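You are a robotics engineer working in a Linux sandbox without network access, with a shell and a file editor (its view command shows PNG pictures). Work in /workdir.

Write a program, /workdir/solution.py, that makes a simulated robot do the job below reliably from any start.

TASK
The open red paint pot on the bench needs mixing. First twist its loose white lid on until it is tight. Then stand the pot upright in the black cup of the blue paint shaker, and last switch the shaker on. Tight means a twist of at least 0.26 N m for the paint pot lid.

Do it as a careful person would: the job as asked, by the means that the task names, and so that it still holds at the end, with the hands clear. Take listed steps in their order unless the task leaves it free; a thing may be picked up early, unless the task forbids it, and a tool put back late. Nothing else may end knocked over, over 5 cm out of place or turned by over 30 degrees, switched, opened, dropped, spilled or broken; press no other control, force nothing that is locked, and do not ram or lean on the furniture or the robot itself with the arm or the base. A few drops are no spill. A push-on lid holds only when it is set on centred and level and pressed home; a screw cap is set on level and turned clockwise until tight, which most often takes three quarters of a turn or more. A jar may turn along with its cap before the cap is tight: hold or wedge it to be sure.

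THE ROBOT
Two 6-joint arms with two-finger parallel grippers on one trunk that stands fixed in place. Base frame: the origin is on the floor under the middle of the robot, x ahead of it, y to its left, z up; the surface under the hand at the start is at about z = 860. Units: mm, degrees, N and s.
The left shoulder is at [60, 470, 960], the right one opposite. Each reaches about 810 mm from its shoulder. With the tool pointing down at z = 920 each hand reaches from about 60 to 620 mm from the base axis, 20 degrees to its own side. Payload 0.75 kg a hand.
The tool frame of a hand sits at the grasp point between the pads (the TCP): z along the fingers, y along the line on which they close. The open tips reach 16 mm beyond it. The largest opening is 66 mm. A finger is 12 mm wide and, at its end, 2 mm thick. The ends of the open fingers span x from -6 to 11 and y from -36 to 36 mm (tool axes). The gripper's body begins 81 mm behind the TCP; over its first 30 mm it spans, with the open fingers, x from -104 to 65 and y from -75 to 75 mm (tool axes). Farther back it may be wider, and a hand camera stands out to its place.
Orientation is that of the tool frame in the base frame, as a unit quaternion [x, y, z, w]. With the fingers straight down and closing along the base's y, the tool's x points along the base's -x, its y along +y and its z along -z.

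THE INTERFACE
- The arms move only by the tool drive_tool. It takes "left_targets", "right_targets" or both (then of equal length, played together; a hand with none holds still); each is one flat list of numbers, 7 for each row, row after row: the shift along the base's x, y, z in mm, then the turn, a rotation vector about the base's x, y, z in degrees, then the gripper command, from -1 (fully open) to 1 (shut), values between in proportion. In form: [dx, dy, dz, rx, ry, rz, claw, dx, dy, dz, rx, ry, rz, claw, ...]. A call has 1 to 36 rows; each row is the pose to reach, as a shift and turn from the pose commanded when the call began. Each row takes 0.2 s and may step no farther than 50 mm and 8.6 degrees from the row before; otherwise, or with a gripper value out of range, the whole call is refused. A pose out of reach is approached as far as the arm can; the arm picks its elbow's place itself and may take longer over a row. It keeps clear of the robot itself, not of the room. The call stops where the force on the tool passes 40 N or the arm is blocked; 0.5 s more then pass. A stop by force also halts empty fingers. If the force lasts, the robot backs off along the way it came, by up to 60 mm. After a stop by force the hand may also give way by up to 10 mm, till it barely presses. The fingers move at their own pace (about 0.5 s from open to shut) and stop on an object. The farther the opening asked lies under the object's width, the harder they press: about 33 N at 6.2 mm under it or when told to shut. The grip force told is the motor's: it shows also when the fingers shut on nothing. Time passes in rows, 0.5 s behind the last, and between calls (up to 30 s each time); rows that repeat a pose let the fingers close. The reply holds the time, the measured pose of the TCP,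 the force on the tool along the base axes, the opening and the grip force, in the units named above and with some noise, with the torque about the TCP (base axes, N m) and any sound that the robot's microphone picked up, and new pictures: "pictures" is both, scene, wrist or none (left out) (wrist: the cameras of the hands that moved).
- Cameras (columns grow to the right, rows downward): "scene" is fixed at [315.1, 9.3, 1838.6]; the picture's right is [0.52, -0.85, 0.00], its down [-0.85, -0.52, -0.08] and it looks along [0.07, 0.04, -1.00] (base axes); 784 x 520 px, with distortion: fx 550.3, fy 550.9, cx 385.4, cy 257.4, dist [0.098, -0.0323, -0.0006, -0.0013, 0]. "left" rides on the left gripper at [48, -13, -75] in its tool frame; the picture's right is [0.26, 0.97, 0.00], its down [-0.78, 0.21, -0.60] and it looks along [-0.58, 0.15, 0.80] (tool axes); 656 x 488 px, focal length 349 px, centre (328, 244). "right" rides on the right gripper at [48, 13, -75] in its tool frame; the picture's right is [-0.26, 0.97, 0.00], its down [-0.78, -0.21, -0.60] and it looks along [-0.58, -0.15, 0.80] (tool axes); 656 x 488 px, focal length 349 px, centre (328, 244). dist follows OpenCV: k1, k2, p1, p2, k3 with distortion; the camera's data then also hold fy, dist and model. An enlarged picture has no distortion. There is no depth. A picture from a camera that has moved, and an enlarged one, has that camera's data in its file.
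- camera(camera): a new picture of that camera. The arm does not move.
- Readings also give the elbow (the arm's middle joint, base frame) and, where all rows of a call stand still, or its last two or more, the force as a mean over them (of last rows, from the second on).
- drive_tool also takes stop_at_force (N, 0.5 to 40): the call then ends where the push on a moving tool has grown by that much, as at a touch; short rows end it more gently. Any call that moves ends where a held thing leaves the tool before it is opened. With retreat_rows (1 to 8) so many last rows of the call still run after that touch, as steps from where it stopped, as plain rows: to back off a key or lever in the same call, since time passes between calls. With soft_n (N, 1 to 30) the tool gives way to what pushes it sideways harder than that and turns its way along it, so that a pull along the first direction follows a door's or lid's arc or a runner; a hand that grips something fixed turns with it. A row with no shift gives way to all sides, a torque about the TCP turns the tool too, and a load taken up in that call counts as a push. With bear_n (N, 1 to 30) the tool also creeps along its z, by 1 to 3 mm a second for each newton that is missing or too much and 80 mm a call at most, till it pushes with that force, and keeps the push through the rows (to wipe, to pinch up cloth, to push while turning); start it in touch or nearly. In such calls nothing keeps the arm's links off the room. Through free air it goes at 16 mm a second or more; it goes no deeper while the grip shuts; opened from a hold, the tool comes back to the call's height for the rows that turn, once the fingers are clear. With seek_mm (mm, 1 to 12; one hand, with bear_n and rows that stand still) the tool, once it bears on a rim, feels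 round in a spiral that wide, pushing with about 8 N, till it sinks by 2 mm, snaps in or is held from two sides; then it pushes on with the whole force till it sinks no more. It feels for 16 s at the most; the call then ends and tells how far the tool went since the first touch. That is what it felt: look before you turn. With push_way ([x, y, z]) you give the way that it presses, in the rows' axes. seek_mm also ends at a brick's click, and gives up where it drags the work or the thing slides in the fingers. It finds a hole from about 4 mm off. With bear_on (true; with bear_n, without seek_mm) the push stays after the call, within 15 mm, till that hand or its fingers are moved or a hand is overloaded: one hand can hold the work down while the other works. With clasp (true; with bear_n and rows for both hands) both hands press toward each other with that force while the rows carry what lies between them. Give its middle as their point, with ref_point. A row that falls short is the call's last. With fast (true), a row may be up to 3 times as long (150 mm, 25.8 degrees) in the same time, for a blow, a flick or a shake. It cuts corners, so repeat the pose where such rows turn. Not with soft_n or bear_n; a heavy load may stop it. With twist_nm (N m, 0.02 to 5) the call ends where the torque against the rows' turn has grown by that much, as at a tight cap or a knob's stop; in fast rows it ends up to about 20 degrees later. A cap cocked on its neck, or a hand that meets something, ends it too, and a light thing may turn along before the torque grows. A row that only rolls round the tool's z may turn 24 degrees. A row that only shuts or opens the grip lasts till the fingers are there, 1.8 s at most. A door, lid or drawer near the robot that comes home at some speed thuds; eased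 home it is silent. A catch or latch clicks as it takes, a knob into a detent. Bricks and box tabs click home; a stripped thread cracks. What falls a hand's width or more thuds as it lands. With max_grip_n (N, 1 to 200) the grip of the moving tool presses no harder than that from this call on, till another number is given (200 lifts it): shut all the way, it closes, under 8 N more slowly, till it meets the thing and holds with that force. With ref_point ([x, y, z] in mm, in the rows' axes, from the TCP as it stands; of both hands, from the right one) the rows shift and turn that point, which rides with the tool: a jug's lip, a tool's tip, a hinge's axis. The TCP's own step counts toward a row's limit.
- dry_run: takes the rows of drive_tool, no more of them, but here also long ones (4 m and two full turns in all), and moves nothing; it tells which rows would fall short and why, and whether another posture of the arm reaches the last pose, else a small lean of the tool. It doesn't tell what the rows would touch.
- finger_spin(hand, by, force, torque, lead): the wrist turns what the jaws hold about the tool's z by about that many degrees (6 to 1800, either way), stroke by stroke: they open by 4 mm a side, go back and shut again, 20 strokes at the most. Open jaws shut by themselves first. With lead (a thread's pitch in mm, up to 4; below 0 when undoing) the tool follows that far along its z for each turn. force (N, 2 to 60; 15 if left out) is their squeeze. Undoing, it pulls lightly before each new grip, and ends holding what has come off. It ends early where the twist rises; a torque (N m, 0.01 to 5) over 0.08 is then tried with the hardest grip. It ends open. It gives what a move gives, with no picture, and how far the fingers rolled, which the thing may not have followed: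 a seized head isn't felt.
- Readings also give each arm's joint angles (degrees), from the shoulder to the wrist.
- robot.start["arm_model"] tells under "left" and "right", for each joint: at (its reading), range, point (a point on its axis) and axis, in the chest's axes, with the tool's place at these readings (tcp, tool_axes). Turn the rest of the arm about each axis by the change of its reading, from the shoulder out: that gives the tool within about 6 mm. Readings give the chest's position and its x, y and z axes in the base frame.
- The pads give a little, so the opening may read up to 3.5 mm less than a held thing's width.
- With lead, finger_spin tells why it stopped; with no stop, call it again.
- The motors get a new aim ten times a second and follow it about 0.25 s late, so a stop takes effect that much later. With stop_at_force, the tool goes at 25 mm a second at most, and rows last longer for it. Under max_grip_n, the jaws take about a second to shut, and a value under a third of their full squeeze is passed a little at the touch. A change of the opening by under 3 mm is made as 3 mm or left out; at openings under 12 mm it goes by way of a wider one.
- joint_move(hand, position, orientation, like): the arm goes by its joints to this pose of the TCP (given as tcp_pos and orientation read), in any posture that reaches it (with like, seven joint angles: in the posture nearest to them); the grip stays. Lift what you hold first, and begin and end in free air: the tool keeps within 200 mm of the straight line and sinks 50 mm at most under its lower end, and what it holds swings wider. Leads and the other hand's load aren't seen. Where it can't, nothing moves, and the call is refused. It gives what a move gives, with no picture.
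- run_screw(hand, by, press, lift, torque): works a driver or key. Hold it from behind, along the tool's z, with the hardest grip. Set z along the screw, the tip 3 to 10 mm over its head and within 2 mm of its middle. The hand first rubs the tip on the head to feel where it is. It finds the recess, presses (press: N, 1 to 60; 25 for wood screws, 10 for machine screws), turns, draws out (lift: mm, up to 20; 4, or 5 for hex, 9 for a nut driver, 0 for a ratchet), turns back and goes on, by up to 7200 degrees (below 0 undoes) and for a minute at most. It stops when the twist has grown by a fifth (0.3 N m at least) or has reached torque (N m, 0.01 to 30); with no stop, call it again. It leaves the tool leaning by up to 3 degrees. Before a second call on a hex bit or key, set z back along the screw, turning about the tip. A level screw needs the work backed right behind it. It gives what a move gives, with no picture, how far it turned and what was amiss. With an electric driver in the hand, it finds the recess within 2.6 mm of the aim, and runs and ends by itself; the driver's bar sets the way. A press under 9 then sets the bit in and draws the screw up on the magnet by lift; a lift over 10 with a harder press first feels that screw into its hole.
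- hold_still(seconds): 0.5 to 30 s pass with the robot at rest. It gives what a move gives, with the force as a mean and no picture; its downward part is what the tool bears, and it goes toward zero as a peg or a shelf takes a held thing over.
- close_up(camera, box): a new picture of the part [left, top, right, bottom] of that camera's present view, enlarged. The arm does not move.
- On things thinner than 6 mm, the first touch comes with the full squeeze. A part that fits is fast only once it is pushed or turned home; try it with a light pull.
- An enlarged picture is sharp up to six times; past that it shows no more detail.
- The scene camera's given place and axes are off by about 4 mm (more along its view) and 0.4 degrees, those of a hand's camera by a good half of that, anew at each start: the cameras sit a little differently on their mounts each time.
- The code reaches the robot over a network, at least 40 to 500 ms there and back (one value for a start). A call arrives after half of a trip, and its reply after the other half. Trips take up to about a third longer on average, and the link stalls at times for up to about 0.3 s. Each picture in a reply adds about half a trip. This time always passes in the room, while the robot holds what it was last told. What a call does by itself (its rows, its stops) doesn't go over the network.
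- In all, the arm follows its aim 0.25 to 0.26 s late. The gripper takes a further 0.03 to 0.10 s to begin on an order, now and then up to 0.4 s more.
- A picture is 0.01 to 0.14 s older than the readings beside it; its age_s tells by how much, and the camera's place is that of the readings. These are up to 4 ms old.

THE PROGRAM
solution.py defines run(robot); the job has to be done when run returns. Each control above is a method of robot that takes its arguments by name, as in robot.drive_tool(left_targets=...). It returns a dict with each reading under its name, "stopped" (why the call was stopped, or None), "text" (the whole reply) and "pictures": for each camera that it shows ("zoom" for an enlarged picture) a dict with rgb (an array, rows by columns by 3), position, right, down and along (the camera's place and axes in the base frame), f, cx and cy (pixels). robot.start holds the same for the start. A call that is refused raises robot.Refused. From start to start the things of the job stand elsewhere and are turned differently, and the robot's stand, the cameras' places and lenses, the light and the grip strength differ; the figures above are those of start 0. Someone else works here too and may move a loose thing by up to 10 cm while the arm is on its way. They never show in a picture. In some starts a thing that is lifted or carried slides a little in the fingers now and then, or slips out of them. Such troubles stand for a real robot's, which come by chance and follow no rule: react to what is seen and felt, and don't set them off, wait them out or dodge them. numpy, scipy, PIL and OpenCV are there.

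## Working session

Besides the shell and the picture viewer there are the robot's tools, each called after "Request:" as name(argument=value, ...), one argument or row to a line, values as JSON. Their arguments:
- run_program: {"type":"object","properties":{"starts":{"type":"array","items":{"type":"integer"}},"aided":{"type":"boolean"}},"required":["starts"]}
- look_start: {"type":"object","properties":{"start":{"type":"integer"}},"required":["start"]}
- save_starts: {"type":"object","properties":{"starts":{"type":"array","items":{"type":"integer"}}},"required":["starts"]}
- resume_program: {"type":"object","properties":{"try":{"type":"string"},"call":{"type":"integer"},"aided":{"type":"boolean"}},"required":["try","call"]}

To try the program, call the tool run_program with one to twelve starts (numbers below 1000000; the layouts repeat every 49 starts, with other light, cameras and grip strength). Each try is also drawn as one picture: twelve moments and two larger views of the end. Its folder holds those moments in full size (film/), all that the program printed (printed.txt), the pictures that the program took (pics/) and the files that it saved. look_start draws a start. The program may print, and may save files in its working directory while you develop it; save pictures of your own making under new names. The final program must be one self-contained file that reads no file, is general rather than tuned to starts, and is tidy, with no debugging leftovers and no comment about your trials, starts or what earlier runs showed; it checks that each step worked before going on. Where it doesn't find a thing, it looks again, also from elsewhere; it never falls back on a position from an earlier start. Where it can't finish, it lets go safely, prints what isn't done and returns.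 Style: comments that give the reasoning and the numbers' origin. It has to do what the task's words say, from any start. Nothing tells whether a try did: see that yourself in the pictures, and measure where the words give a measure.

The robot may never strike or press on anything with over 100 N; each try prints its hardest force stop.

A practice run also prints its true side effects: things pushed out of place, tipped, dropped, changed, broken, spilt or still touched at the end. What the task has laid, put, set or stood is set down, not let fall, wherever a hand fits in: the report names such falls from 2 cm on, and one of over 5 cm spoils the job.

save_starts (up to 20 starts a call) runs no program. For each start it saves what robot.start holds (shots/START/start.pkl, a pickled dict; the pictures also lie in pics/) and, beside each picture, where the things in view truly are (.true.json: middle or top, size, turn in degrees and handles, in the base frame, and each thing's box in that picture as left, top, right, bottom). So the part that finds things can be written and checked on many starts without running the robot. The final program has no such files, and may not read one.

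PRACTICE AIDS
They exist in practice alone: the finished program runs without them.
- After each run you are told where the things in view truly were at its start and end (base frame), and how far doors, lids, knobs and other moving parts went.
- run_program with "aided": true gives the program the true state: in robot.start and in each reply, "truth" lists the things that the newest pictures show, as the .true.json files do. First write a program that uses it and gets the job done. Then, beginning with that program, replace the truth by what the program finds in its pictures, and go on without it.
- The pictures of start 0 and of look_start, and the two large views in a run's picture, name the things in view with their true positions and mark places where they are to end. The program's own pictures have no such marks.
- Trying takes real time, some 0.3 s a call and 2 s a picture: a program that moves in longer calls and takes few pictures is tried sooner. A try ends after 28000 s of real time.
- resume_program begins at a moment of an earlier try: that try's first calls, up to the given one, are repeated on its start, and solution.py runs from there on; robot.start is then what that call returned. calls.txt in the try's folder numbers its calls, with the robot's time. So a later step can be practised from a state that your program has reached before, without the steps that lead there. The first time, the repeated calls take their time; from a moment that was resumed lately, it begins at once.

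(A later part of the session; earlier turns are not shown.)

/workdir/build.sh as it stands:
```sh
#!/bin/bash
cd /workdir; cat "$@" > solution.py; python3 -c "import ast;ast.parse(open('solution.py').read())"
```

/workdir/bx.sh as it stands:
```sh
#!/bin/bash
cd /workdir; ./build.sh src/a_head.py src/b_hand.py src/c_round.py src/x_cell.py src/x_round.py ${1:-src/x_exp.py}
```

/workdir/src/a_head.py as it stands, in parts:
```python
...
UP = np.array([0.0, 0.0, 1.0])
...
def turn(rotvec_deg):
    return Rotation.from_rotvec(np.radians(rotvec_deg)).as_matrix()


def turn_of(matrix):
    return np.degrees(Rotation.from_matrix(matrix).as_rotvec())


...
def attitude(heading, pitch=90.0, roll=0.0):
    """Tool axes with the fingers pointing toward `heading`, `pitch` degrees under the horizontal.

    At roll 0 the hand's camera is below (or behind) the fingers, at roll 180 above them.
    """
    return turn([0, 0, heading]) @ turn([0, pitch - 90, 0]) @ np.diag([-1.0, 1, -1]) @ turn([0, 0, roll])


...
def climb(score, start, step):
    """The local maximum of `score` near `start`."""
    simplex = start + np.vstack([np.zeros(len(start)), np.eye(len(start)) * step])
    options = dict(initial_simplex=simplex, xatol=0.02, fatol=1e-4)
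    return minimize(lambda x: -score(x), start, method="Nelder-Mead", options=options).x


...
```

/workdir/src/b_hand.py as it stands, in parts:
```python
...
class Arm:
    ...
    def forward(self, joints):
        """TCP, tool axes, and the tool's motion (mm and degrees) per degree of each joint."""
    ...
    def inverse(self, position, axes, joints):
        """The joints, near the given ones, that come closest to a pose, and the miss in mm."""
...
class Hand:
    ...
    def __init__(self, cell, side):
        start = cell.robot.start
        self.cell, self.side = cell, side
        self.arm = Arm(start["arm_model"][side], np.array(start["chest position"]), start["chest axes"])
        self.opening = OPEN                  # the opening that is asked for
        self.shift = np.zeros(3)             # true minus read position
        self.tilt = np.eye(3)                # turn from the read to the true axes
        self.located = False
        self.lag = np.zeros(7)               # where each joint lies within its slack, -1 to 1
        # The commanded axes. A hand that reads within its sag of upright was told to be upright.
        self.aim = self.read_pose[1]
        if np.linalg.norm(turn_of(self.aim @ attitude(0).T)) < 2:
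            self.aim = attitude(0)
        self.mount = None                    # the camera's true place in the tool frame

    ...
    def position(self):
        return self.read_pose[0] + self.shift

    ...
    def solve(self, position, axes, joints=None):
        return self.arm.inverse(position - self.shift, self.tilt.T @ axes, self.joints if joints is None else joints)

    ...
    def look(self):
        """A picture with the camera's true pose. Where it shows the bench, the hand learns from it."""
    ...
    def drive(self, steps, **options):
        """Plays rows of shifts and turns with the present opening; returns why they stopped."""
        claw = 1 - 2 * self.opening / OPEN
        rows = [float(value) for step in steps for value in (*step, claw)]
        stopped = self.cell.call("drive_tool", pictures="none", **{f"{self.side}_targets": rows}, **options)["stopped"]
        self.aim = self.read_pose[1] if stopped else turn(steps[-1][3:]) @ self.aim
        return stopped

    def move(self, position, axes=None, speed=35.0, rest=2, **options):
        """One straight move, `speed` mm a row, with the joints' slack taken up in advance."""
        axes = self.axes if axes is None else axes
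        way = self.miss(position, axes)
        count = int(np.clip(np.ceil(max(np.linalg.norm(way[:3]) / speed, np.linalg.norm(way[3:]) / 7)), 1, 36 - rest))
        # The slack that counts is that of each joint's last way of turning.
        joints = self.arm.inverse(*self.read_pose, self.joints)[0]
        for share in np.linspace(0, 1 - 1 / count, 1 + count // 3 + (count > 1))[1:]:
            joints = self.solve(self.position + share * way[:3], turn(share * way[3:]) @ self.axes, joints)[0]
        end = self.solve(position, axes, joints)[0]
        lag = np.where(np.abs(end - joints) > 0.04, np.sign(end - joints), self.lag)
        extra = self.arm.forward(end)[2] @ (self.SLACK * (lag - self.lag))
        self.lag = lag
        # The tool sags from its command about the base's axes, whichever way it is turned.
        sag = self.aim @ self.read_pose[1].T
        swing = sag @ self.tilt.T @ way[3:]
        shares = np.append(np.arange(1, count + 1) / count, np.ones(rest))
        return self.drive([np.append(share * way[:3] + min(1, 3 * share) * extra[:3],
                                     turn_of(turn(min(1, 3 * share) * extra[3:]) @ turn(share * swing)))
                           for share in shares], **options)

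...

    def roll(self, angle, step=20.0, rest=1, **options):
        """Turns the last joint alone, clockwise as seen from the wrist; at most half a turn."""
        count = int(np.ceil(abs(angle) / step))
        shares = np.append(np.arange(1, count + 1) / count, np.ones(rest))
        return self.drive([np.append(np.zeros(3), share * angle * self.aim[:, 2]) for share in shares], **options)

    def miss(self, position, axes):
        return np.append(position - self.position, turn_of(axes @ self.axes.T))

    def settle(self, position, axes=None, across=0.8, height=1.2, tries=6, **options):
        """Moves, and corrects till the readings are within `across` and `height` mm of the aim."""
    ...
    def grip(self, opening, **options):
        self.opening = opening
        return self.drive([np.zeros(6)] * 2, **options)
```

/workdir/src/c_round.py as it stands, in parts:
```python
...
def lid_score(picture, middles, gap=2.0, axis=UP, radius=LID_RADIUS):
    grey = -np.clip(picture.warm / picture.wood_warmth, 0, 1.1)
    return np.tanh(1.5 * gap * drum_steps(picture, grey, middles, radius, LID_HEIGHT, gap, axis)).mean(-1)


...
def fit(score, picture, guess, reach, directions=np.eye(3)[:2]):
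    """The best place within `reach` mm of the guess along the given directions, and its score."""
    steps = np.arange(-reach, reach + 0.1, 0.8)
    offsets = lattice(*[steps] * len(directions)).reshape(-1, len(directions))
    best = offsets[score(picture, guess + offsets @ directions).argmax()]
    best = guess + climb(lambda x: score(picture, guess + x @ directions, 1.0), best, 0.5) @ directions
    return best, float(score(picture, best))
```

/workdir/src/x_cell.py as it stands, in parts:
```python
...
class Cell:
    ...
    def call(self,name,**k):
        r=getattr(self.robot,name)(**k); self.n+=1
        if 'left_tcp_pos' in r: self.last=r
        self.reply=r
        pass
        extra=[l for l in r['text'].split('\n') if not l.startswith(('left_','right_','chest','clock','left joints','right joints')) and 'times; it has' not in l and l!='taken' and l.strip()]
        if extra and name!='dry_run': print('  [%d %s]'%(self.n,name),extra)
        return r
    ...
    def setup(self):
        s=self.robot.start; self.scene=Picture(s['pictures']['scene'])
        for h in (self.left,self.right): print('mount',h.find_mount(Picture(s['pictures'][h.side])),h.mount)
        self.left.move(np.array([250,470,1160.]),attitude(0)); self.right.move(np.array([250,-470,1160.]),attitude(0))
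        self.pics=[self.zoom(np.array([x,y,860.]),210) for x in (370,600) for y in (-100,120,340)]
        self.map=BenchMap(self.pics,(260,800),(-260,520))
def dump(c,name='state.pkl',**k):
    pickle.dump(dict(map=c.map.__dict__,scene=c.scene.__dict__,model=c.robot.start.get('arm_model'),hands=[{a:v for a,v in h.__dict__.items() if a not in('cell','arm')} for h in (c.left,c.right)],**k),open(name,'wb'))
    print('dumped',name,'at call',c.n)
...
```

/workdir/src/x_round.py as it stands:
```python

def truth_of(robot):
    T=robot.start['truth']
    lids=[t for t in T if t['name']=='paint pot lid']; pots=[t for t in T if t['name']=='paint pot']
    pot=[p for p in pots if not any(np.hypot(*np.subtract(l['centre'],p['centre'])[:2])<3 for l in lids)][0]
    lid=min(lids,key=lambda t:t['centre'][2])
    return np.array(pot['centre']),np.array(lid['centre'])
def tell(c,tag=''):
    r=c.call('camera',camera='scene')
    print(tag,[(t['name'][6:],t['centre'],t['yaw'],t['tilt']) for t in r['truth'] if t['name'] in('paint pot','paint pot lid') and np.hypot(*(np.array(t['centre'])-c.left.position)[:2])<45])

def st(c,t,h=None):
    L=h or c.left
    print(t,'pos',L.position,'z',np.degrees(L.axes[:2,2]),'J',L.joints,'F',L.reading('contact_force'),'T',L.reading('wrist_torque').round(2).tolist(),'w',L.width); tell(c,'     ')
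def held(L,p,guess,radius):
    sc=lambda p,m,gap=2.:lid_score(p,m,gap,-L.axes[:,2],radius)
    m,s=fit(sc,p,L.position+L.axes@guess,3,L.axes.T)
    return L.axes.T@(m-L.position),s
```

Request:
run_program(
  starts=[105,211],
)

```text
start 105: the program ran to its end; ended at 62 s after 45 calls; force stops 0; side effects: none; picture: runs/018_start105/film.png
truly, at the start (base frame, mm): paint pot middle [381.0, 144.0, 882.0], turned -100.0 degrees; paint shaker cup seat top [608.0, 30.0, 930.0], turned -90.0 degrees; paint shaker mode switch middle [530.0, 2.0, 887.0], turned to -0.0 degrees (shut 0.0, open 40.0); unpainted owl figure middle [380.0, 300.0, 894.0], turned -90.0 degrees; paint pot lid middle [430.0, 148.0, 903.0], turned -85.0 degrees; paint pot lid middle [365.0, 58.0, 903.0], turned -60.0 degrees; paint pot middle [430.0, 148.0, 882.0], turned -85.0 degrees; paint pot middle [365.0, 58.0, 882.0], turned -60.0 degrees; spray booth fan switch middle [435.0, -495.0, 896.0], turned to -0.0 degrees (shut 0.0, open 40.0); paint pot lid middle [450.0, 200.0, 866.0], turned 180.0 degrees; sponge middle [350.0, -580.0, 876.0]; ultrasonic cleaner start key middle [546.0, 195.0, 902.0], slid to -0.0 (shut 0.0, open 3.0); plinth middle [370.0, 450.0, 871.0], turned -90.0 degrees; unpainted cat figure middle [350.0, -120.0, 892.0], turned -80.0 degrees; sanding block middle [540.0, -630.0, 874.0], turned -10.0 degrees; spray booth turntable middle [560.0, -311.0, 880.0], turned to 0.0 degrees (shut 0.0, open 360.0)
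truly, at the end (base frame, mm): paint pot middle [381.0, 144.0, 882.0], turned -100.0 degrees; paint shaker cup seat top [608.0, 30.0, 930.0], turned -90.0 degrees; paint shaker mode switch middle [530.0, 2.0, 887.0], turned to -0.0 degrees (shut 0.0, open 40.0); ultrasonic cleaner start key middle [546.0, 195.0, 902.0], slid to -0.0 (shut 0.0, open 3.0); paint pot lid middle [430.0, 148.0, 903.0], turned -85.0 degrees; paint shaker cup middle [608.0, 30.0, 933.0], slid to -0.0 (shut 0.0, open 4.0); paint pot middle [430.0, 148.0, 882.0], turned -85.0 degrees; paint pot lid middle [450.0, 200.0, 866.0], turned 180.0 degrees; paint shaker middle [600.0, 30.0, 890.0], turned -90.0 degrees; cleaner tank middle [665.0, 250.0, 955.0], turned -180.0 degrees; ultrasonic cleaner middle [650.0, 250.0, 895.0], turned -90.0 degrees; paint pot lid middle [365.0, 58.0, 903.0], turned -60.0 degrees; paint pot middle [365.0, 58.0, 882.0], turned -60.0 degrees; unpainted owl figure middle [380.0, 300.0, 894.0], turned -90.0 degrees; spray booth fan switch middle [435.0, -495.0, 896.0], turned to -0.0 degrees (shut 0.0, open 40.0); ultrasonic cleaner cord middle [811.0, 200.0, 877.0]
truly, parts that move: paint shaker mode switch turns from 0 (shut) to 40 (open) degrees: -0 at the start, -0 to -0 on the way, -0 at the end; spray booth fan switch turns from 0 (shut) to 40 (open) degrees: -0 at the start, -0 to -0 on the way, -0 at the end; ultrasonic cleaner start key slides from 0 (shut) to 3 (open) mm: -0 at the start, -0 to -0 on the way, -0 at the end; spray booth turntable turns from 0 (shut) to 360 (open) degrees: 0 at the start, 0 to 0 on the way, 0 at the end; paint shaker cup slides from 0 (shut) to 4 (open) mm: -0 at the start, -0 to -0 on the way, -0 at the end; figure bench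 second top drawer slides from 0 (shut) to 400 (open) mm: 0 at the start, 0 to 0 on the way, 0 at the end
2 [ 0.1 -0.4  8.5] [-0.1  0.   1. ] [-0.5  0.2 -0.6] [-0.6  0.2  1. ] [ 0.2 -0.1 -0.9] [0.1 0.  0.6] [-0.2  0.2 -0.9] [-0.3  0.3  0.6] [ 0.4 -0. ]
3 [-0.7 -0.2  9.1] [1.1 0.2 0. ] [0.5 0.  0.6] [0.4 0.1 2. ] [ 0.3 -0.4  1.7] [-1.3  0.7 -5.4] [-0.4  0.3  2. ] [ 0.6 -0.3 -0.4] [ 0.  -0.3]
2 [-0.4 -0.3  9.1] [ 0.8 -0.1  0.3] [ 0.  -0.5 -0.6] [-0.5 -0.3  0.4] [0.8 0.1 0.6] [-0.3 -0.1 -0.4] [ 0.  -0.2  0.7] [ 0.4 -0.4 -1.3] [0.1 0.1]
  [32 drive_tool] ['left hand out of reach, approached as far as the arm can: row 9 (row 9: the arm is stretched; short by 9.0 mm and 0.0 degrees)']
  [33 drive_tool] ['left hand out of reach, approached as far as the arm can: row 1 (row 1: the arm is stretched; short by 6.0 mm and 0.0 degrees)']
  [34 drive_tool] ['left hand out of reach, approached as far as the arm can: row 1 (row 1: the arm is stretched; short by 6.0 mm and 0.0 degrees)']
  [35 drive_tool] ['left hand out of reach, approached as far as the arm can: row 1 (row 1: the arm is stretched; short by 9.0 mm and 0.0 degrees)']
  [36 drive_tool] ['left hand out of reach, approached as far as the arm can: row 1 (row 1: the arm is stretched; short by 8.0 mm and 0.0 degrees)']
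  [37 drive_tool] ['left hand out of reach, approached as far as the arm can: row 1 (row 1: the arm is stretched; short by 9.0 mm and 0.0 degrees)']
  [38 drive_tool] ['left hand out of reach, approached as far as the arm can: row 1 (row 1: the arm is stretched; short by 9.0 mm and 0.0 degrees)']
6 [-17.2  30.   23.7] [ -0.1   0.2 -13.1] [ 1.6 -1.7  6.1] [ -1.6   1.2 -15.8] [ 0.5 -0.6  3.1] [-0.2  0.7  3.1] [-0.8  0.3 -1.1] [-0.3 -0.8 17.5] [ 4.1 -7.8]

start 211: the program ran to its end; ended at 75 s after 46 calls; force stops 0; side effects: none; picture: runs/018_start211/film.png
truly, at the start (base frame, mm): paint pot middle [492.0, 209.0, 882.0], turned -177.0 degrees; paint shaker cup seat top [608.0, -20.0, 930.0], turned -90.0 degrees; paint shaker mode switch middle [530.0, -48.0, 887.0], turned to -0.0 degrees (shut 0.0, open 40.0); unpainted owl figure middle [380.0, 250.0, 894.0], turned -90.0 degrees; paint pot lid middle [415.0, -60.0, 903.0], turned -60.0 degrees; unpainted cat figure middle [350.0, -170.0, 892.0], turned -80.0 degrees; paint pot middle [415.0, -60.0, 882.0], turned -60.0 degrees; paint pot lid middle [450.0, 150.0, 866.0], turned 180.0 degrees; paint pot lid middle [480.0, 30.0, 903.0], turned -85.0 degrees; plinth middle [370.0, 400.0, 871.0], turned -90.0 degrees; paint pot middle [480.0, 30.0, 882.0], turned -85.0 degrees; ultrasonic cleaner start key middle [546.0, 145.0, 902.0], slid to -0.0 (shut 0.0, open 3.0); bench drill feed lever middle [551.0, 414.0, 1182.0], turned to -0.0 degrees (shut 0.0, open 60.0); plinth middle [370.0, 480.0, 871.0], turned -90.0 degrees; paint shaker cup middle [608.0, -20.0, 933.0], slid to -0.0 (shut 0.0, open 4.0); paint shaker middle [600.0, -20.0, 890.0], turned -90.0 degrees
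truly, at the end (base frame, mm): paint pot middle [492.0, 209.0, 882.0], turned -177.0 degrees; paint shaker cup seat top [608.0, -20.0, 930.0], turned -90.0 degrees; paint shaker mode switch middle [530.0, -48.0, 887.0], turned to -0.0 degrees (shut 0.0, open 40.0); ultrasonic cleaner start key middle [546.0, 145.0, 902.0], slid to -0.0 (shut 0.0, open 3.0); cleaner tank middle [665.0, 200.0, 955.0], turned -180.0 degrees; ultrasonic cleaner middle [650.0, 200.0, 895.0], turned -90.0 degrees; paint pot lid middle [450.0, 150.0, 866.0], turned 180.0 degrees; paint pot lid middle [480.0, 30.0, 903.0], turned -85.0 degrees; paint pot middle [480.0, 30.0, 882.0], turned -85.0 degrees; paint shaker cup middle [608.0, -20.0, 933.0], slid to -0.0 (shut 0.0, open 4.0); paint shaker middle [600.0, -20.0, 890.0], turned -90.0 degrees; unpainted owl figure middle [380.0, 250.0, 894.0], turned -90.0 degrees; paint pot lid middle [415.0, -60.0, 903.0], turned -60.0 degrees; unpainted cat figure middle [350.0, -170.0, 892.0], turned -80.0 degrees; paint pot middle [415.0, -60.0, 882.0], turned -60.0 degrees; ultrasonic cleaner cord middle [811.0, 150.0, 877.0]
truly, parts that move: paint shaker mode switch turns from 0 (shut) to 40 (open) degrees: -0 at the start, -0 to -0 on the way, -0 at the end; ultrasonic cleaner start key slides from 0 (shut) to 3 (open) mm: -0 at the start, -0 to -0 on the way, -0 at the end; bench drill feed lever turns from 0 (shut) to 60 (open) degrees: -0 at the start, -0 to -0 on the way, -0 at the end; paint shaker cup slides from 0 (shut) to 4 (open) mm: -0 at the start, -0 to -0 on the way, -0 at the end; bench drill chuck turns from 0 (shut) to 360 (open) degrees: -0 at the start, -0 to -0 on the way, -0 at the end
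3 [-0.2  0.   8.4] [-0.4  0.3  1.7] [ 0.1 -0.1  1.7] [-0.1  0.   0.2] [ 0.4  0.3 -0.1] [0.4 0.5 0.7] [0.2 0.7 0.7] [-0.6 -0.2  0.2] [-0.2 -0.8]
3 [-0.7  0.3 10.7] [ 0.  -0.2  1.7] [-0.4 -0.2 -0.2] [-0.2 -0.4  0.8] [0.4 0.8 0.7] [ 0.3  0.5 -1.3] [-0.9 -0.6  0. ] [-0.3  0.8  1.8] [0.6 0.1]
2 [-0.1 -0.5  8.7] [ 0.6  0.4 -0.3] [ 0.2 -0.1 -0.7] [-0.4  0.1 -0.3] [ 0.3 -0.2  0.7] [ 0.3  0.1 -0.1] [-0.1 -0.1  0.2] [-0.7  0.2  0.4] [0.1 0.2]
  [33 drive_tool] ['left hand out of reach, approached as far as the arm can: row 9 (row 9: the arm is stretched; short by 8.0 mm and 0.0 degrees)']
  [34 drive_tool] ['left hand out of reach, approached as far as the arm can: row 1 (row 1: the arm is stretched; short by 6.0 mm and 0.0 degrees)']
  [35 drive_tool] ['left hand out of reach, approached as far as the arm can: row 1 (row 1: the arm is stretched; short by 9.0 mm and 0.0 degrees)']
  [36 drive_tool] ['left hand out of reach, approached as far as the arm can: row 1 (row 1: the arm is stretched; short by 8.0 mm and 0.0 degrees)']
  [37 drive_tool] ['left hand out of reach, approached as far as the arm can: row 1 (row 1: the arm is stretched; short by 8.0 mm and 0.0 degrees)']
  [38 drive_tool] ['left hand out of reach, approached as far as the arm can: row 1 (row 1: the arm is stretched; short by 7.0 mm and 0.0 degrees)']
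  [39 drive_tool] ['left hand out of reach, approached as far as the arm can: row 1 (row 1: the arm is stretched; short by 8.0 mm and 0.0 degrees)']
6 [-19.4  25.6  18.7] [-0.3 -0.2  0.7] [ 0.9 -1.  -1.4] [ 0.1  0.5 -5. ] [  1.1  -0.9 -16.2] [ 0.5 -1.3  1.9] [-0.6  0.3  5. ] [-0.5  1.1  6.5] [ 3.6 -5.6]
```

```bash
cd /workdir; cat runs/018*/printed.txt | cut -c1-220
```

```text
2 [ 0.1 -0.4  8.5] [-0.1  0.   1. ] [-0.5  0.2 -0.6] [-0.6  0.2  1. ] [ 0.2 -0.1 -0.9] [0.1 0.  0.6] [-0.2  0.2 -0.9] [-0.3  0.3  0.6] [ 0.4 -0. ]
3 [-0.7 -0.2  9.1] [1.1 0.2 0. ] [0.5 0.  0.6] [0.4 0.1 2. ] [ 0.3 -0.4  1.7] [-1.3  0.7 -5.4] [-0.4  0.3  2. ] [ 0.6 -0.3 -0.4] [ 0.  -0.3]
2 [-0.4 -0.3  9.1] [ 0.8 -0.1  0.3] [ 0.  -0.5 -0.6] [-0.5 -0.3  0.4] [0.8 0.1 0.6] [-0.3 -0.1 -0.4] [ 0.  -0.2  0.7] [ 0.4 -0.4 -1.3] [0.1 0.1]
  [32 drive_tool] ['left hand out of reach, approached as far as the arm can: row 9 (row 9: the arm is stretched; short by 9.0 mm and 0.0 degrees)']
  [33 drive_tool] ['left hand out of reach, approached as far as the arm can: row 1 (row 1: the arm is stretched; short by 6.0 mm and 0.0 degrees)']
  [34 drive_tool] ['left hand out of reach, approached as far as the arm can: row 1 (row 1: the arm is stretched; short by 6.0 mm and 0.0 degrees)']
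  [35 drive_tool] ['left hand out of reach, approached as far as the arm can: row 1 (row 1: the arm is stretched; short by 9.0 mm and 0.0 degrees)']
  [36 drive_tool] ['left hand out of reach, approached as far as the arm can: row 1 (row 1: the arm is stretched; short by 8.0 mm and 0.0 degrees)']
  [37 drive_tool] ['left hand out of reach, approached as far as the arm can: row 1 (row 1: the arm is stretched; short by 9.0 mm and 0.0 degrees)']
  [38 drive_tool] ['left hand out of reach, approached as far as the arm can: row 1 (row 1: the arm is stretched; short by 9.0 mm and 0.0 degrees)']
6 [-17.2  30.   23.7] [ -0.1   0.2 -13.1] [ 1.6 -1.7  6.1] [ -1.6   1.2 -15.8] [ 0.5 -0.6  3.1] [-0.2  0.7  3.1] [-0.8  0.3 -1.1] [-0.3 -0.8 17.5] [ 4.1 -7.8]
3 [-0.2  0.   8.4] [-0.4  0.3  1.7] [ 0.1 -0.1  1.7] [-0.1  0.   0.2] [ 0.4  0.3 -0.1] [0.4 0.5 0.7] [0.2 0.7 0.7] [-0.6 -0.2  0.2] [-0.2 -0.8]
3 [-0.7  0.3 10.7] [ 0.  -0.2  1.7] [-0.4 -0.2 -0.2] [-0.2 -0.4  0.8] [0.4 0.8 0.7] [ 0.3  0.5 -1.3] [-0.9 -0.6  0. ] [-0.3  0.8  1.8] [0.6 0.1]
2 [-0.1 -0.5  8.7] [ 0.6  0.4 -0.3] [ 0.2 -0.1 -0.7] [-0.4  0.1 -0.3] [ 0.3 -0.2  0.7] [ 0.3  0.1 -0.1] [-0.1 -0.1  0.2] [-0.7  0.2  0.4] [0.1 0.2]
  [33 drive_tool] ['left hand out of reach, approached as far as the arm can: row 9 (row 9: the arm is stretched; short by 8.0 mm and 0.0 degrees)']
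  [34 drive_tool] ['left hand out of reach, approached as far as the arm can: row 1 (row 1: the arm is stretched; short by 6.0 mm and 0.0 degrees)']
  [35 drive_tool] ['left hand out of reach, approached as far as the arm can: row 1 (row 1: the arm is stretched; short by 9.0 mm and 0.0 degrees)']
  [36 drive_tool] ['left hand out of reach, approached as far as the arm can: row 1 (row 1: the arm is stretched; short by 8.0 mm and 0.0 degrees)']
  [37 drive_tool] ['left hand out of reach, approached as far as the arm can: row 1 (row 1: the arm is stretched; short by 8.0 mm and 0.0 degrees)']
  [38 drive_tool] ['left hand out of reach, approached as far as the arm can: row 1 (row 1: the arm is stretched; short by 7.0 mm and 0.0 degrees)']
  [39 drive_tool] ['left hand out of reach, approached as far as the arm can: row 1 (row 1: the arm is stretched; short by 8.0 mm and 0.0 degrees)']
6 [-19.4  25.6  18.7] [-0.3 -0.2  0.7] [ 0.9 -1.  -1.4] [ 0.1  0.5 -5. ] [  1.1  -0.9 -16.2] [ 0.5 -1.3  1.9] [-0.6  0.3  5. ] [-0.5  1.1  6.5] [ 3.6 -5.6]
```

```bash
cd /workdir; python3 - <<'EOF'
s=open('src/b_hand.py').read()
a=s.index("    def move(self"); b=s.index("    def roll(self")
s=s[:a]+'''    def _slack(self, joints, change):
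        return self.arm.forward(joints)[2] @ (self.SLACK * np.sign(change) * (np.abs(change) > 0.04))

    def move(self, position, axes=None, speed=35.0, **options):
        """One straight move, `speed` mm a row.

        The rows lead each joint by its slack and give that back at the end, so that the joints
        are left unstrained and don't creep on.
        """
        axes = self.axes if axes is None else axes
        way = self.miss(position, axes)
        count = int(np.clip(np.ceil(max(np.linalg.norm(way[:3]) / speed, np.linalg.norm(way[3:]) / 7)), 1, 33))
        # The slack that counts is that of each joint's last way of turning.
        joints = self.arm.inverse(*self.read_pose, self.joints)[0]
        for share in np.linspace(0, 1 - 1 / count, 1 + count // 3 + (count > 1))[1:]:
            joints = self.solve(self.position + share * way[:3], turn(share * way[3:]) @ self.axes, joints)[0]
        end = self.solve(position, axes, joints)[0]
        slack = self._slack(end, end - joints)
        # The tool sags from its command about the base's axes, whichever way it is turned.
        swing = self.aim @ self.axes.T @ way[3:]
        shares = np.append(np.arange(1, count + 1) / count, [1, 1, 1])
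        leads = np.append(np.minimum(1, 3 * shares[:-1]), 0)
        return self.drive([np.append(share * way[:3] + lead * slack[:3],
                                     turn_of(turn(lead * slack[3:]) @ turn(share * swing)))
                           for share, lead in zip(shares, leads)], **options)

    def nudge(self, position):
        """A fine step by elbow and wrist alone, as the shoulder sticks and slips by several mm."""
        jacobian = self.arm.forward(self.joints)[2]
        change = np.zeros(7)
        change[3:6] = np.linalg.solve(jacobian[:3, 3:6], position - self.position)
        step, slack = jacobian @ change, self._slack(self.joints, change)
        return self.drive([step + slack] * 3 + [step])

'''+s[b:]
s=s.replace("        self.lag = np.zeros(7)               # where each joint lies within its slack, -1 to 1\n","")
open('src/b_hand.py','w').write(s)
EOF
cat > src/x_exp.py <<'EOF'
def run(robot):
    c=Cell(robot); L=c.left
    for P in ([310,60,1000],[480,200,1000],[320,380,1000],[500,150,1000],[400,100,1000]):
        P=np.array(P,float); D=attitude(-15-L.solve(P,attitude(0))[0][0])
        L.move(P+[-8,5,20],D); n=c.n; L.settle(P+[0,0,10],D,across=1,height=2,speed=10); out=[L.position-P]; n=c.n-n
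        for z in (7,5.5,4,2.5,1,-.5,-2):
            L.nudge(P+[0,0,z]); out.append(L.position-P-[0,0,z])
        print(n,*out,np.degrees(L.axes[:2,2]))
EOF
./bx.sh
```

```text
(no output)
```

Request:
run_program(
  starts=[105,211],
  aided=true,
)

```text
start 105: the program ran to its end; ended at 80 s after 50 calls; force stops 0; side effects: none; picture: runs/019_start105/film.png
truly, at the start (base frame, mm): paint pot middle [381.0, 144.0, 882.0], turned -100.0 degrees; paint shaker cup seat top [608.0, 30.0, 930.0], turned -90.0 degrees; paint shaker mode switch middle [530.0, 2.0, 887.0], turned to -0.0 degrees (shut 0.0, open 40.0); unpainted owl figure middle [380.0, 300.0, 894.0], turned -90.0 degrees; paint pot lid middle [430.0, 148.0, 903.0], turned -85.0 degrees; paint pot lid middle [365.0, 58.0, 903.0], turned -60.0 degrees; paint pot middle [430.0, 148.0, 882.0], turned -85.0 degrees; paint pot middle [365.0, 58.0, 882.0], turned -60.0 degrees; spray booth fan switch middle [435.0, -495.0, 896.0], turned to -0.0 degrees (shut 0.0, open 40.0); paint pot lid middle [450.0, 200.0, 866.0], turned 180.0 degrees; sponge middle [350.0, -580.0, 876.0]; ultrasonic cleaner start key middle [546.0, 195.0, 902.0], slid to -0.0 (shut 0.0, open 3.0); plinth middle [370.0, 450.0, 871.0], turned -90.0 degrees; unpainted cat figure middle [350.0, -120.0, 892.0], turned -80.0 degrees; sanding block middle [540.0, -630.0, 874.0], turned -10.0 degrees; spray booth turntable middle [560.0, -311.0, 880.0], turned to 0.0 degrees (shut 0.0, open 360.0)
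truly, at the end (base frame, mm): paint pot middle [381.0, 144.0, 882.0], turned -100.0 degrees; paint shaker cup seat top [608.0, 30.0, 930.0], turned -90.0 degrees; paint shaker mode switch middle [530.0, 2.0, 887.0], turned to -0.0 degrees (shut 0.0, open 40.0); paint pot lid middle [365.0, 58.0, 903.0], turned -60.0 degrees; paint pot lid middle [430.0, 148.0, 903.0], turned -85.0 degrees; paint pot middle [365.0, 58.0, 882.0], turned -60.0 degrees; paint pot middle [430.0, 148.0, 882.0], turned -85.0 degrees; paint pot lid middle [450.0, 200.0, 866.0], turned 180.0 degrees; ultrasonic cleaner start key middle [546.0, 195.0, 902.0], slid to -0.0 (shut 0.0, open 3.0); unpainted owl figure middle [380.0, 300.0, 894.0], turned -90.0 degrees; paint shaker cup middle [608.0, 30.0, 933.0], slid to -0.0 (shut 0.0, open 4.0); paint shaker middle [600.0, 30.0, 890.0], turned -90.0 degrees; unpainted cat figure middle [350.0, -120.0, 892.0], turned -80.0 degrees; spray booth fan switch middle [435.0, -495.0, 896.0], turned to -0.0 degrees (shut 0.0, open 40.0); sponge middle [350.0, -580.0, 876.0]; ultrasonic cleaner middle [650.0, 250.0, 895.0], turned -90.0 degrees
truly, parts that move: paint shaker mode switch turns from 0 (shut) to 40 (open) degrees: -0 at the start, -0 to -0 on the way, -0 at the end; spray booth fan switch turns from 0 (shut) to 40 (open) degrees: -0 at the start, -0 to -0 on the way, -0 at the end; ultrasonic cleaner start key slides from 0 (shut) to 3 (open) mm: -0 at the start, -0 to -0 on the way, -0 at the end; spray booth turntable turns from 0 (shut) to 360 (open) degrees: 0 at the start, 0 to 0 on the way, 0 at the end; paint shaker cup slides from 0 (shut) to 4 (open) mm: -0 at the start, -0 to -0 on the way, -0 at the end; figure bench second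 top drawer slides from 0 (shut) to 400 (open) mm: 0 at the start, 0 to 0 on the way, 0 at the end
1 [-0.2 -0.3 10. ] [ 0.3 -0.8  2.2] [-0.1  0.  -1.4] [-0.1  0.1  0.1] [ 0.1  0.  -0.3] [ 0.   0.4 -1.3] [-0.1  0.1  0.9] [ 0.5 -0.4  0.4] [ 0.  -0.2]
2 [-0.3 -0.7  9.7] [ 0.3 -0.2  2.2] [-0.5  0.5 -1.9] [-0.1  0.1 -0.3] [ 0.  -0.2 -1. ] [-0.5  0.1  0.4] [0.4 0.1 0.8] [ 0.  -0.1  0.5] [0.2 0.1]
2 [-0.9  0.4  8.7] [ 1.7 -0.2  2. ] [0.3 0.2 0.3] [ 0.  -0.1  0. ] [-0.1  0.2 -0.1] [0.1 0.2 0.1] [ 0.3 -0.2  0.1] [0.1 0.1 0. ] [ 0.6 -0.4]
2 [ 0.  -0.1  9.2] [ 0.4 -0.2 -0.8] [ 0.3 -0.1  0.5] [-0.2  1.  -1.3] [0.  0.8 0.4] [-0.8 -0.8 -1.8] [ 1.2 -0.3  3.1] [-1.   0.4  0. ] [-0.7  0.2]
3 [ 0.4  0.  11.7] [ 0.4  0.2 -1.1] [-0.1 -0.2  0.9] [-0.6  0.2 -2.5] [ 0.7 -0.8  3.8] [-0.7  0.4 -1.9] [ 0.4 -0.2  2.7] [-0.5  0.4 -0.5] [0. 0.]

start 211: the program ran to its end; ended at 97 s after 52 calls; force stops 0; side effects: none; picture: runs/019_start211/film.png
truly, at the start (base frame, mm): paint pot middle [492.0, 209.0, 882.0], turned -177.0 degrees; paint shaker cup seat top [608.0, -20.0, 930.0], turned -90.0 degrees; paint shaker mode switch middle [530.0, -48.0, 887.0], turned to -0.0 degrees (shut 0.0, open 40.0); unpainted owl figure middle [380.0, 250.0, 894.0], turned -90.0 degrees; paint pot lid middle [415.0, -60.0, 903.0], turned -60.0 degrees; unpainted cat figure middle [350.0, -170.0, 892.0], turned -80.0 degrees; paint pot middle [415.0, -60.0, 882.0], turned -60.0 degrees; paint pot lid middle [450.0, 150.0, 866.0], turned 180.0 degrees; paint pot lid middle [480.0, 30.0, 903.0], turned -85.0 degrees; plinth middle [370.0, 400.0, 871.0], turned -90.0 degrees; paint pot middle [480.0, 30.0, 882.0], turned -85.0 degrees; ultrasonic cleaner start key middle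 [546.0, 145.0, 902.0], slid to -0.0 (shut 0.0, open 3.0); bench drill feed lever middle [551.0, 414.0, 1182.0], turned to -0.0 degrees (shut 0.0, open 60.0); plinth middle [370.0, 480.0, 871.0], turned -90.0 degrees; paint shaker cup middle [608.0, -20.0, 933.0], slid to -0.0 (shut 0.0, open 4.0); paint shaker middle [600.0, -20.0, 890.0], turned -90.0 degrees
truly, at the end (base frame, mm): paint pot middle [492.0, 209.0, 882.0], turned -177.0 degrees; paint shaker cup seat top [608.0, -20.0, 930.0], turned -90.0 degrees; paint shaker mode switch middle [530.0, -48.0, 887.0], turned to -0.0 degrees (shut 0.0, open 40.0); paint pot lid middle [480.0, 30.0, 903.0], turned -85.0 degrees; paint pot lid middle [450.0, 150.0, 866.0], turned 180.0 degrees; paint pot middle [480.0, 30.0, 882.0], turned -85.0 degrees; unpainted owl figure middle [380.0, 250.0, 894.0], turned -90.0 degrees; ultrasonic cleaner start key middle [546.0, 145.0, 902.0], slid to -0.0 (shut 0.0, open 3.0); paint pot lid middle [415.0, -60.0, 903.0], turned -60.0 degrees; paint pot middle [415.0, -60.0, 882.0], turned -60.0 degrees; paint shaker cup middle [608.0, -20.0, 933.0], slid to -0.0 (shut 0.0, open 4.0); paint shaker middle [600.0, -20.0, 890.0], turned -90.0 degrees; unpainted cat figure middle [350.0, -170.0, 892.0], turned -80.0 degrees; ultrasonic cleaner middle [650.0, 200.0, 895.0], turned -90.0 degrees; cleaner tank middle [665.0, 200.0, 955.0], turned -180.0 degrees; plinth middle [370.0, 400.0, 871.0], turned -90.0 degrees
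truly, parts that move: paint shaker mode switch turns from 0 (shut) to 40 (open) degrees: -0 at the start, -0 to -0 on the way, -0 at the end; ultrasonic cleaner start key slides from 0 (shut) to 3 (open) mm: -0 at the start, -0 to -0 on the way, -0 at the end; bench drill feed lever turns from 0 (shut) to 60 (open) degrees: -0 at the start, -0 to -0 on the way, -0 at the end; paint shaker cup slides from 0 (shut) to 4 (open) mm: -0 at the start, -0 to -0 on the way, -0 at the end; bench drill chuck turns from 0 (shut) to 360 (open) degrees: -0 at the start, -0 to -0 on the way, -0 at the end
2 [0.5 0.2 9.5] [ 0.5 -0.3 -0.6] [-0.6  0.9 -0.3] [ 0.4 -0.6  1.4] [0.  0.  0.2] [-0.3 -0.1 -0.2] [-0.4 -0.1 -0.1] [-0.3 -0.3 -0.6] [0.1 0.1]
1 [-0.2  0.4 10. ] [ 0.1 -0.2  1.6] [-0.4  0.1 -2.3] [ 0.8 -0.4  1.5] [-0.3  0.1 -3. ] [-0.5  0.6  0.1] [0.  0.  0.3] [ 0.4 -0.3 -0.4] [-0.3 -0. ]
3 [ 0.6  0.  10.9] [0.5 0.  1.1] [-0.7  0.5 -0.5] [-0.1 -0.3 -0.9] [0.1 0.  0.5] [ 0.8 -0.2  0.5] [-0.5  0.1 -1.3] [0.5 0.1 0.4] [ 0.5 -0.2]
4 [-0.4 -0.4 10. ] [0.  0.5 1.6] [-0.1  0.2 -4.5] [ 1.1 -0.8  2.6] [-1.   1.2 -1.1] [ 0.5 -0.2 -1.8] [-0.6  0.4  5.1] [-0.3 -0.1 -2.5] [-1.1  0.6]
2 [ 0.   0.1 11.9] [ 0.5 -0.5 -0.1] [-0.2  0.4  1.3] [ 0.3 -0.3 -0.2] [0.2 0.  0. ] [ 0.2  0.2 -2. ] [-0.4  0.7  0.5] [ 0.  -0.1 -0.7] [-0.2 -0.3]
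```

```bash
cd /workdir; cat > src/x_exp.py <<'EOF'
def run(robot):
    np.set_printoptions(precision=2,suppress=True,linewidth=200)
    c=Cell(robot); L=c.left
    P=np.array([440,130,1000.]); D=attitude(-50)
    L.move(P,D); L.move(P,D)
    def go(j,d,n):
        q0=L.joints; p0=L.position; J=L.arm.forward(q0)[2]; s=J[:,j]*d
        L.drive([s*(k+1)/n for k in range(n)]+[s])
        dp=L.position-p0; along=dp@J[:3,j]/(J[:3,j]@J[:3,j])
        return round(along,2),round(float(np.linalg.norm(dp-along*J[:3,j])),1)
    for j in (3,5,1):
        print('J',j+1,'small',[go(j,.1,1) for k in range(12)])
        print('J',j+1,'back',[go(j,-.1,1) for k in range(12)])
        for n in (1,4): print('J',j+1,'rows',n,[go(j,d,n) for d in (.6,.6,.6,-.6,-.6,-.6)])
EOF
./bx.sh
```

```text
(no output)
```

Request:
run_program(
  starts=[211],
  aided=true,
)

```text
start 211: the program ran to its end; ended at 157 s after 110 calls; force stops 0; side effects: none; picture: runs/020_start211/film.png
truly, at the start (base frame, mm): paint pot middle [492.0, 209.0, 882.0], turned -177.0 degrees; paint shaker cup seat top [608.0, -20.0, 930.0], turned -90.0 degrees; paint shaker mode switch middle [530.0, -48.0, 887.0], turned to -0.0 degrees (shut 0.0, open 40.0); unpainted owl figure middle [380.0, 250.0, 894.0], turned -90.0 degrees; paint pot lid middle [415.0, -60.0, 903.0], turned -60.0 degrees; unpainted cat figure middle [350.0, -170.0, 892.0], turned -80.0 degrees; paint pot middle [415.0, -60.0, 882.0], turned -60.0 degrees; paint pot lid middle [450.0, 150.0, 866.0], turned 180.0 degrees; paint pot lid middle [480.0, 30.0, 903.0], turned -85.0 degrees; plinth middle [370.0, 400.0, 871.0], turned -90.0 degrees; paint pot middle [480.0, 30.0, 882.0], turned -85.0 degrees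; ultrasonic cleaner start key middle [546.0, 145.0, 902.0], slid to -0.0 (shut 0.0, open 3.0); bench drill feed lever middle [551.0, 414.0, 1182.0], turned to -0.0 degrees (shut 0.0, open 60.0); plinth middle [370.0, 480.0, 871.0], turned -90.0 degrees; paint shaker cup middle [608.0, -20.0, 933.0], slid to -0.0 (shut 0.0, open 4.0); paint shaker middle [600.0, -20.0, 890.0], turned -90.0 degrees
truly, at the end (base frame, mm): paint pot middle [492.0, 209.0, 882.0], turned -177.0 degrees; paint shaker cup seat top [608.0, -20.0, 930.0], turned -90.0 degrees; paint shaker mode switch middle [530.0, -48.0, 887.0], turned to -0.0 degrees (shut 0.0, open 40.0); paint pot lid middle [450.0, 150.0, 866.0], turned 180.0 degrees; paint pot lid middle [480.0, 30.0, 903.0], turned -85.0 degrees; ultrasonic cleaner start key middle [546.0, 145.0, 902.0], slid to -0.0 (shut 0.0, open 3.0); paint pot middle [480.0, 30.0, 882.0], turned -85.0 degrees; unpainted owl figure middle [380.0, 250.0, 894.0], turned -90.0 degrees; paint pot lid middle [415.0, -60.0, 903.0], turned -60.0 degrees; paint pot middle [415.0, -60.0, 882.0], turned -60.0 degrees; paint shaker cup middle [608.0, -20.0, 933.0], slid to -0.0 (shut 0.0, open 4.0); ultrasonic cleaner middle [650.0, 200.0, 895.0], turned -90.0 degrees; cleaner tank middle [665.0, 200.0, 955.0], turned -180.0 degrees; paint shaker middle [600.0, -20.0, 890.0], turned -90.0 degrees; unpainted cat figure middle [350.0, -170.0, 892.0], turned -80.0 degrees; plinth middle [370.0, 400.0, 871.0], turned -90.0 degrees
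truly, parts that move: paint shaker mode switch turns from 0 (shut) to 40 (open) degrees: -0 at the start, -0 to -0 on the way, -0 at the end; ultrasonic cleaner start key slides from 0 (shut) to 3 (open) mm: -0 at the start, -0 to -0 on the way, -0 at the end; bench drill feed lever turns from 0 (shut) to 60 (open) degrees: -0 at the start, -0 to -0 on the way, -0 at the end; paint shaker cup slides from 0 (shut) to 4 (open) mm: -0 at the start, -0 to -0 on the way, -0 at the end
1), (np.float64(0.02), 0.4), (np.float64(0.02), 0.4), (np.float64(-0.06), 0.1), (np.float64(-0.21), 0.1), (np.float64(-0.1), 0.1), (np.float64(-0.04), 0.3), (np.float64(-0.21), 0.4), (np.float64(-0.04), 0.0), (np.float64(-0.03), 0.2), (np.float64(-0.08), 0.4)]
J 4 rows 1 [(np.float64(0.14), 0.4), (np.float64(0.37), 0.4), (np.float64(1.09), 0.2), (np.float64(-0.34), 0.8), (np.float64(-0.31), 0.4), (np.float64(-0.73), 0.2)]
J 4 rows 4 [(np.float64(0.12), 1.2), (np.float64(0.36), 0.5), (np.float64(0.54), 0.7), (np.float64(0.1), 0.4), (np.float64(-0.44), 0.1), (np.float64(-0.82), 0.2)]
J 6 small [(np.float64(-0.14), 0.6), (np.float64(0.0), 0.1), (np.float64(-0.04), 0.1), (np.float64(0.04), 0.2), (np.float64(0.02), 0.2), (np.float64(0.38), 0.3), (np.float64(-0.02), 0.1), (np.float64(0.02), 0.1), (np.float64(0.37), 0.6), (np.float64(0.0), 0.1), (np.float64(-0.02), 0.1), (np.float64(0.16), 0.2)]
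J 6 back [(np.float64(0.0), 0.1), (np.float64(0.0), 0.0), (np.float64(-0.02), 0.1), (np.float64(-0.0), 0.1), (np.float64(-0.02), 0.1), (np.float64(-0.04), 0.1), (np.float64(-0.61), 0.1), (np.float64(0.04), 0.2), (np.float64(0.02), 0.1), (np.float64(-0.04), 0.2), (np.float64(-0.02), 0.2), (np.float64(-0.1), 0.5)]
J 6 rows 1 [(np.float64(-0.09), 0.3), (np.float64(0.71), 0.2), (np.float64(0.57), 0.0), (np.float64(0.12), 0.0), (np.float64(-0.69), 0.2), (np.float64(-0.88), 0.2)]
J 6 rows 4 [(np.float64(0.03), 0.6), (np.float64(1.12), 1.5), (np.float64(0.4), 0.4), (np.float64(-0.05), 1.1), (np.float64(-0.59), 0.5), (np.float64(-0.88), 0.2)]
J 2 small [(np.float64(0.01), 0.4), (np.float64(0.02), 0.4), (np.float64(0.03), 0.2), (np.float64(0.02), 0.1), (np.float64(0.03), 0.2), (np.float64(0.01), 0.4), (np.float64(0.02), 0.2), (np.float64(0.21), 0.3), (np.float64(-0.0), 0.9), (np.float64(-0.02), 0.2), (np.float64(0.01), 0.1), (np.float64(0.15), 0.3)]
J 2 back [(np.float64(0.02), 0.3), (np.float64(-0.0), 0.2), (np.float64(0.02), 1.8), (np.float64(0.03), 0.1), (np.float64(0.01), 0.1), (np.float64(-0.0), 0.4), (np.float64(-0.03), 0.5), (np.float64(-0.04), 0.5), (np.float64(-0.02), 0.8), (np.float64(0.01), 0.2), (np.float64(-0.02), 0.1), (np.float64(-0.03), 0.2)]
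J 2 rows 1 [(np.float64(-0.03), 1.1), (np.float64(0.02), 0.4), (np.float64(0.56), 0.3), (np.float64(0.02), 0.3), (np.float64(-0.0), 0.2), (np.float64(-0.05), 0.2)]
J 2 rows 4 [(np.float64(-0.03), 0.2), (np.float64(-0.01), 0.3), (np.float64(0.04), 0.7), (np.float64(0.01), 1.0), (np.float64(0.0), 0.5), (np.float64(-0.02), 0.3)]
```

```bash
cd /workdir; python3 - <<'EOF'
s=open('src/b_hand.py').read()
a=s.index("    def nudge(self"); b=s.index("    def roll(self")
s=s[:a]+'''    def centre(self, position, across):
        """Corrects the last millimetre sideways with the wrist, which sticks and slips least."""
        for _ in range(12):
            miss = (position - self.position)[:2]
            if np.linalg.norm(miss) < across:
                return True
            jacobian = self.arm.forward(self.joints)[2]
            change = np.zeros(7)
            change[4:6] = np.linalg.solve(jacobian[:2, 4:6], miss)
            step, slack = jacobian @ change, self._slack(self.joints, change)
            self.drive([(step + slack) * share for share in (0.4, 0.7, 1, 1)] + [step])
        return False

    def lower(self, z, within):
        """Sinks to the height z by the shoulder alone; tells whether it got there.

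        The shoulder is about as high as the work, so the tool goes straight down and no other
        joint can slip sideways. Each degree past the slack presses with about 5 N.
        """
        swing = self.arm.forward(self.joints)[2][:, 1]
        angle = (z - self.position[2]) / swing[2] + self.SLACK[1]
        for rows in (6, 2, 2, 2, 2):
            self.drive([swing * angle * share for share in np.append(np.arange(1, rows + 1) / rows, 1)])
            if self.position[2] < z + within:
                return True
            angle = 0.25
        return False

'''+s[b:]
open('src/b_hand.py','w').write(s)
EOF
cat > src/x_exp.py <<'EOF'
def run(robot):
    c=Cell(robot); L,R=c.left,c.right
    pot,lid=truth_of(robot)
    c.setup()
    D=attitude(-60)
    L.opening=46
    L.move(lid+[0,0,110],D); L.look(); L.move(lid+[0,0,60],D); p=L.look()
    g,sc=fit(lid_score,p,np.r_[lid[:2],866.5],12); print('lid',g,sc,lid)
    L.settle(np.r_[g[:2],900],D); p=L.look(); g,sc=fit(lid_score,p,g,6); print('lid',g,sc)
    L.settle(np.r_[g[:2],876.5],D,speed=8,height=.8); L.grip(0); st(c,'grip')
    p=L.look(); g,sc=fit(lid_score,p,g,4)
    x=climb(lambda x:lid_score(p,g+[x[0],x[1],0],1.,UP,x[2]),np.array([0,0,15.]),.3); g=g+[x[0],x[1],0]; rad=x[2]
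    off=L.axes.T@(g-L.position); print('off',off,rad,L.fresh)
    L.move(L.position+[0,0,90],D); 
    H=-15-L.solve(pot+[0,0,60],attitude(0))[0][0]; D=attitude(H)
    L.move(np.r_[pot[:2],965]+D[:,0]*-12,D); p=L.look(); m,sc=fit(mouth_score,p,np.r_[pot[:2],904],12); off,_=held(L,p,off+[0,0,1],rad); print('pot',m,sc,pot,off)
    aim=np.r_[m[:2],906]-D@off
    L.settle(aim+[0,0,10],D,speed=15,across=1.2,height=2); p=L.look();  off,_=held(L,p,off,rad); aim=np.r_[m[:2],906]-L.axes@off
    n=c.n; L.centre(aim,.45); print(c.n-n); st(c,'hover')
    n=c.n; print(L.lower(aim[2],1.2),c.n-n,L.position-aim); st(c,'down')
    L.roll(150,step=12); st(c,'turn')
    L.move(L.position+[0,0,25],attitude(H-150),speed=6); st(c,'lift'); L.look()
    M=np.array([340,140,1045.])
    D=attitude(100); L.move(np.r_[L.position[:2],1000],attitude(H-150)); L.move(M+[0,0,42],attitude(-50));  L.move(M+[0,0,42],D); L.look(); L.settle(M+[0,0,42],D); st(c,'meet')
    dump(c,'s2.pkl',off=off,rad=rad,D=D,M=M)
    A=attitude(80,0,180)
    P=M-110*A[:,2]
    q,miss=R.solve(P,A,np.array([50,19,0,108,130,49,37.])); print(q,miss)
    r=c.call('joint_move',hand='right',position=P.tolist(),orientation=Rotation.from_matrix(A).as_quat().tolist(),like=q.tolist()); print(R.joints,R.miss(P,A))
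    R.aim=A
    R.look(); print(R.fresh,R.shift,turn_of(R.tilt)); c.call('camera',camera='scene')
    dump(c,'s3.pkl',off=off,rad=rad,D=D,M=M)
EOF
./bx.sh
```

```text
(no output)
```

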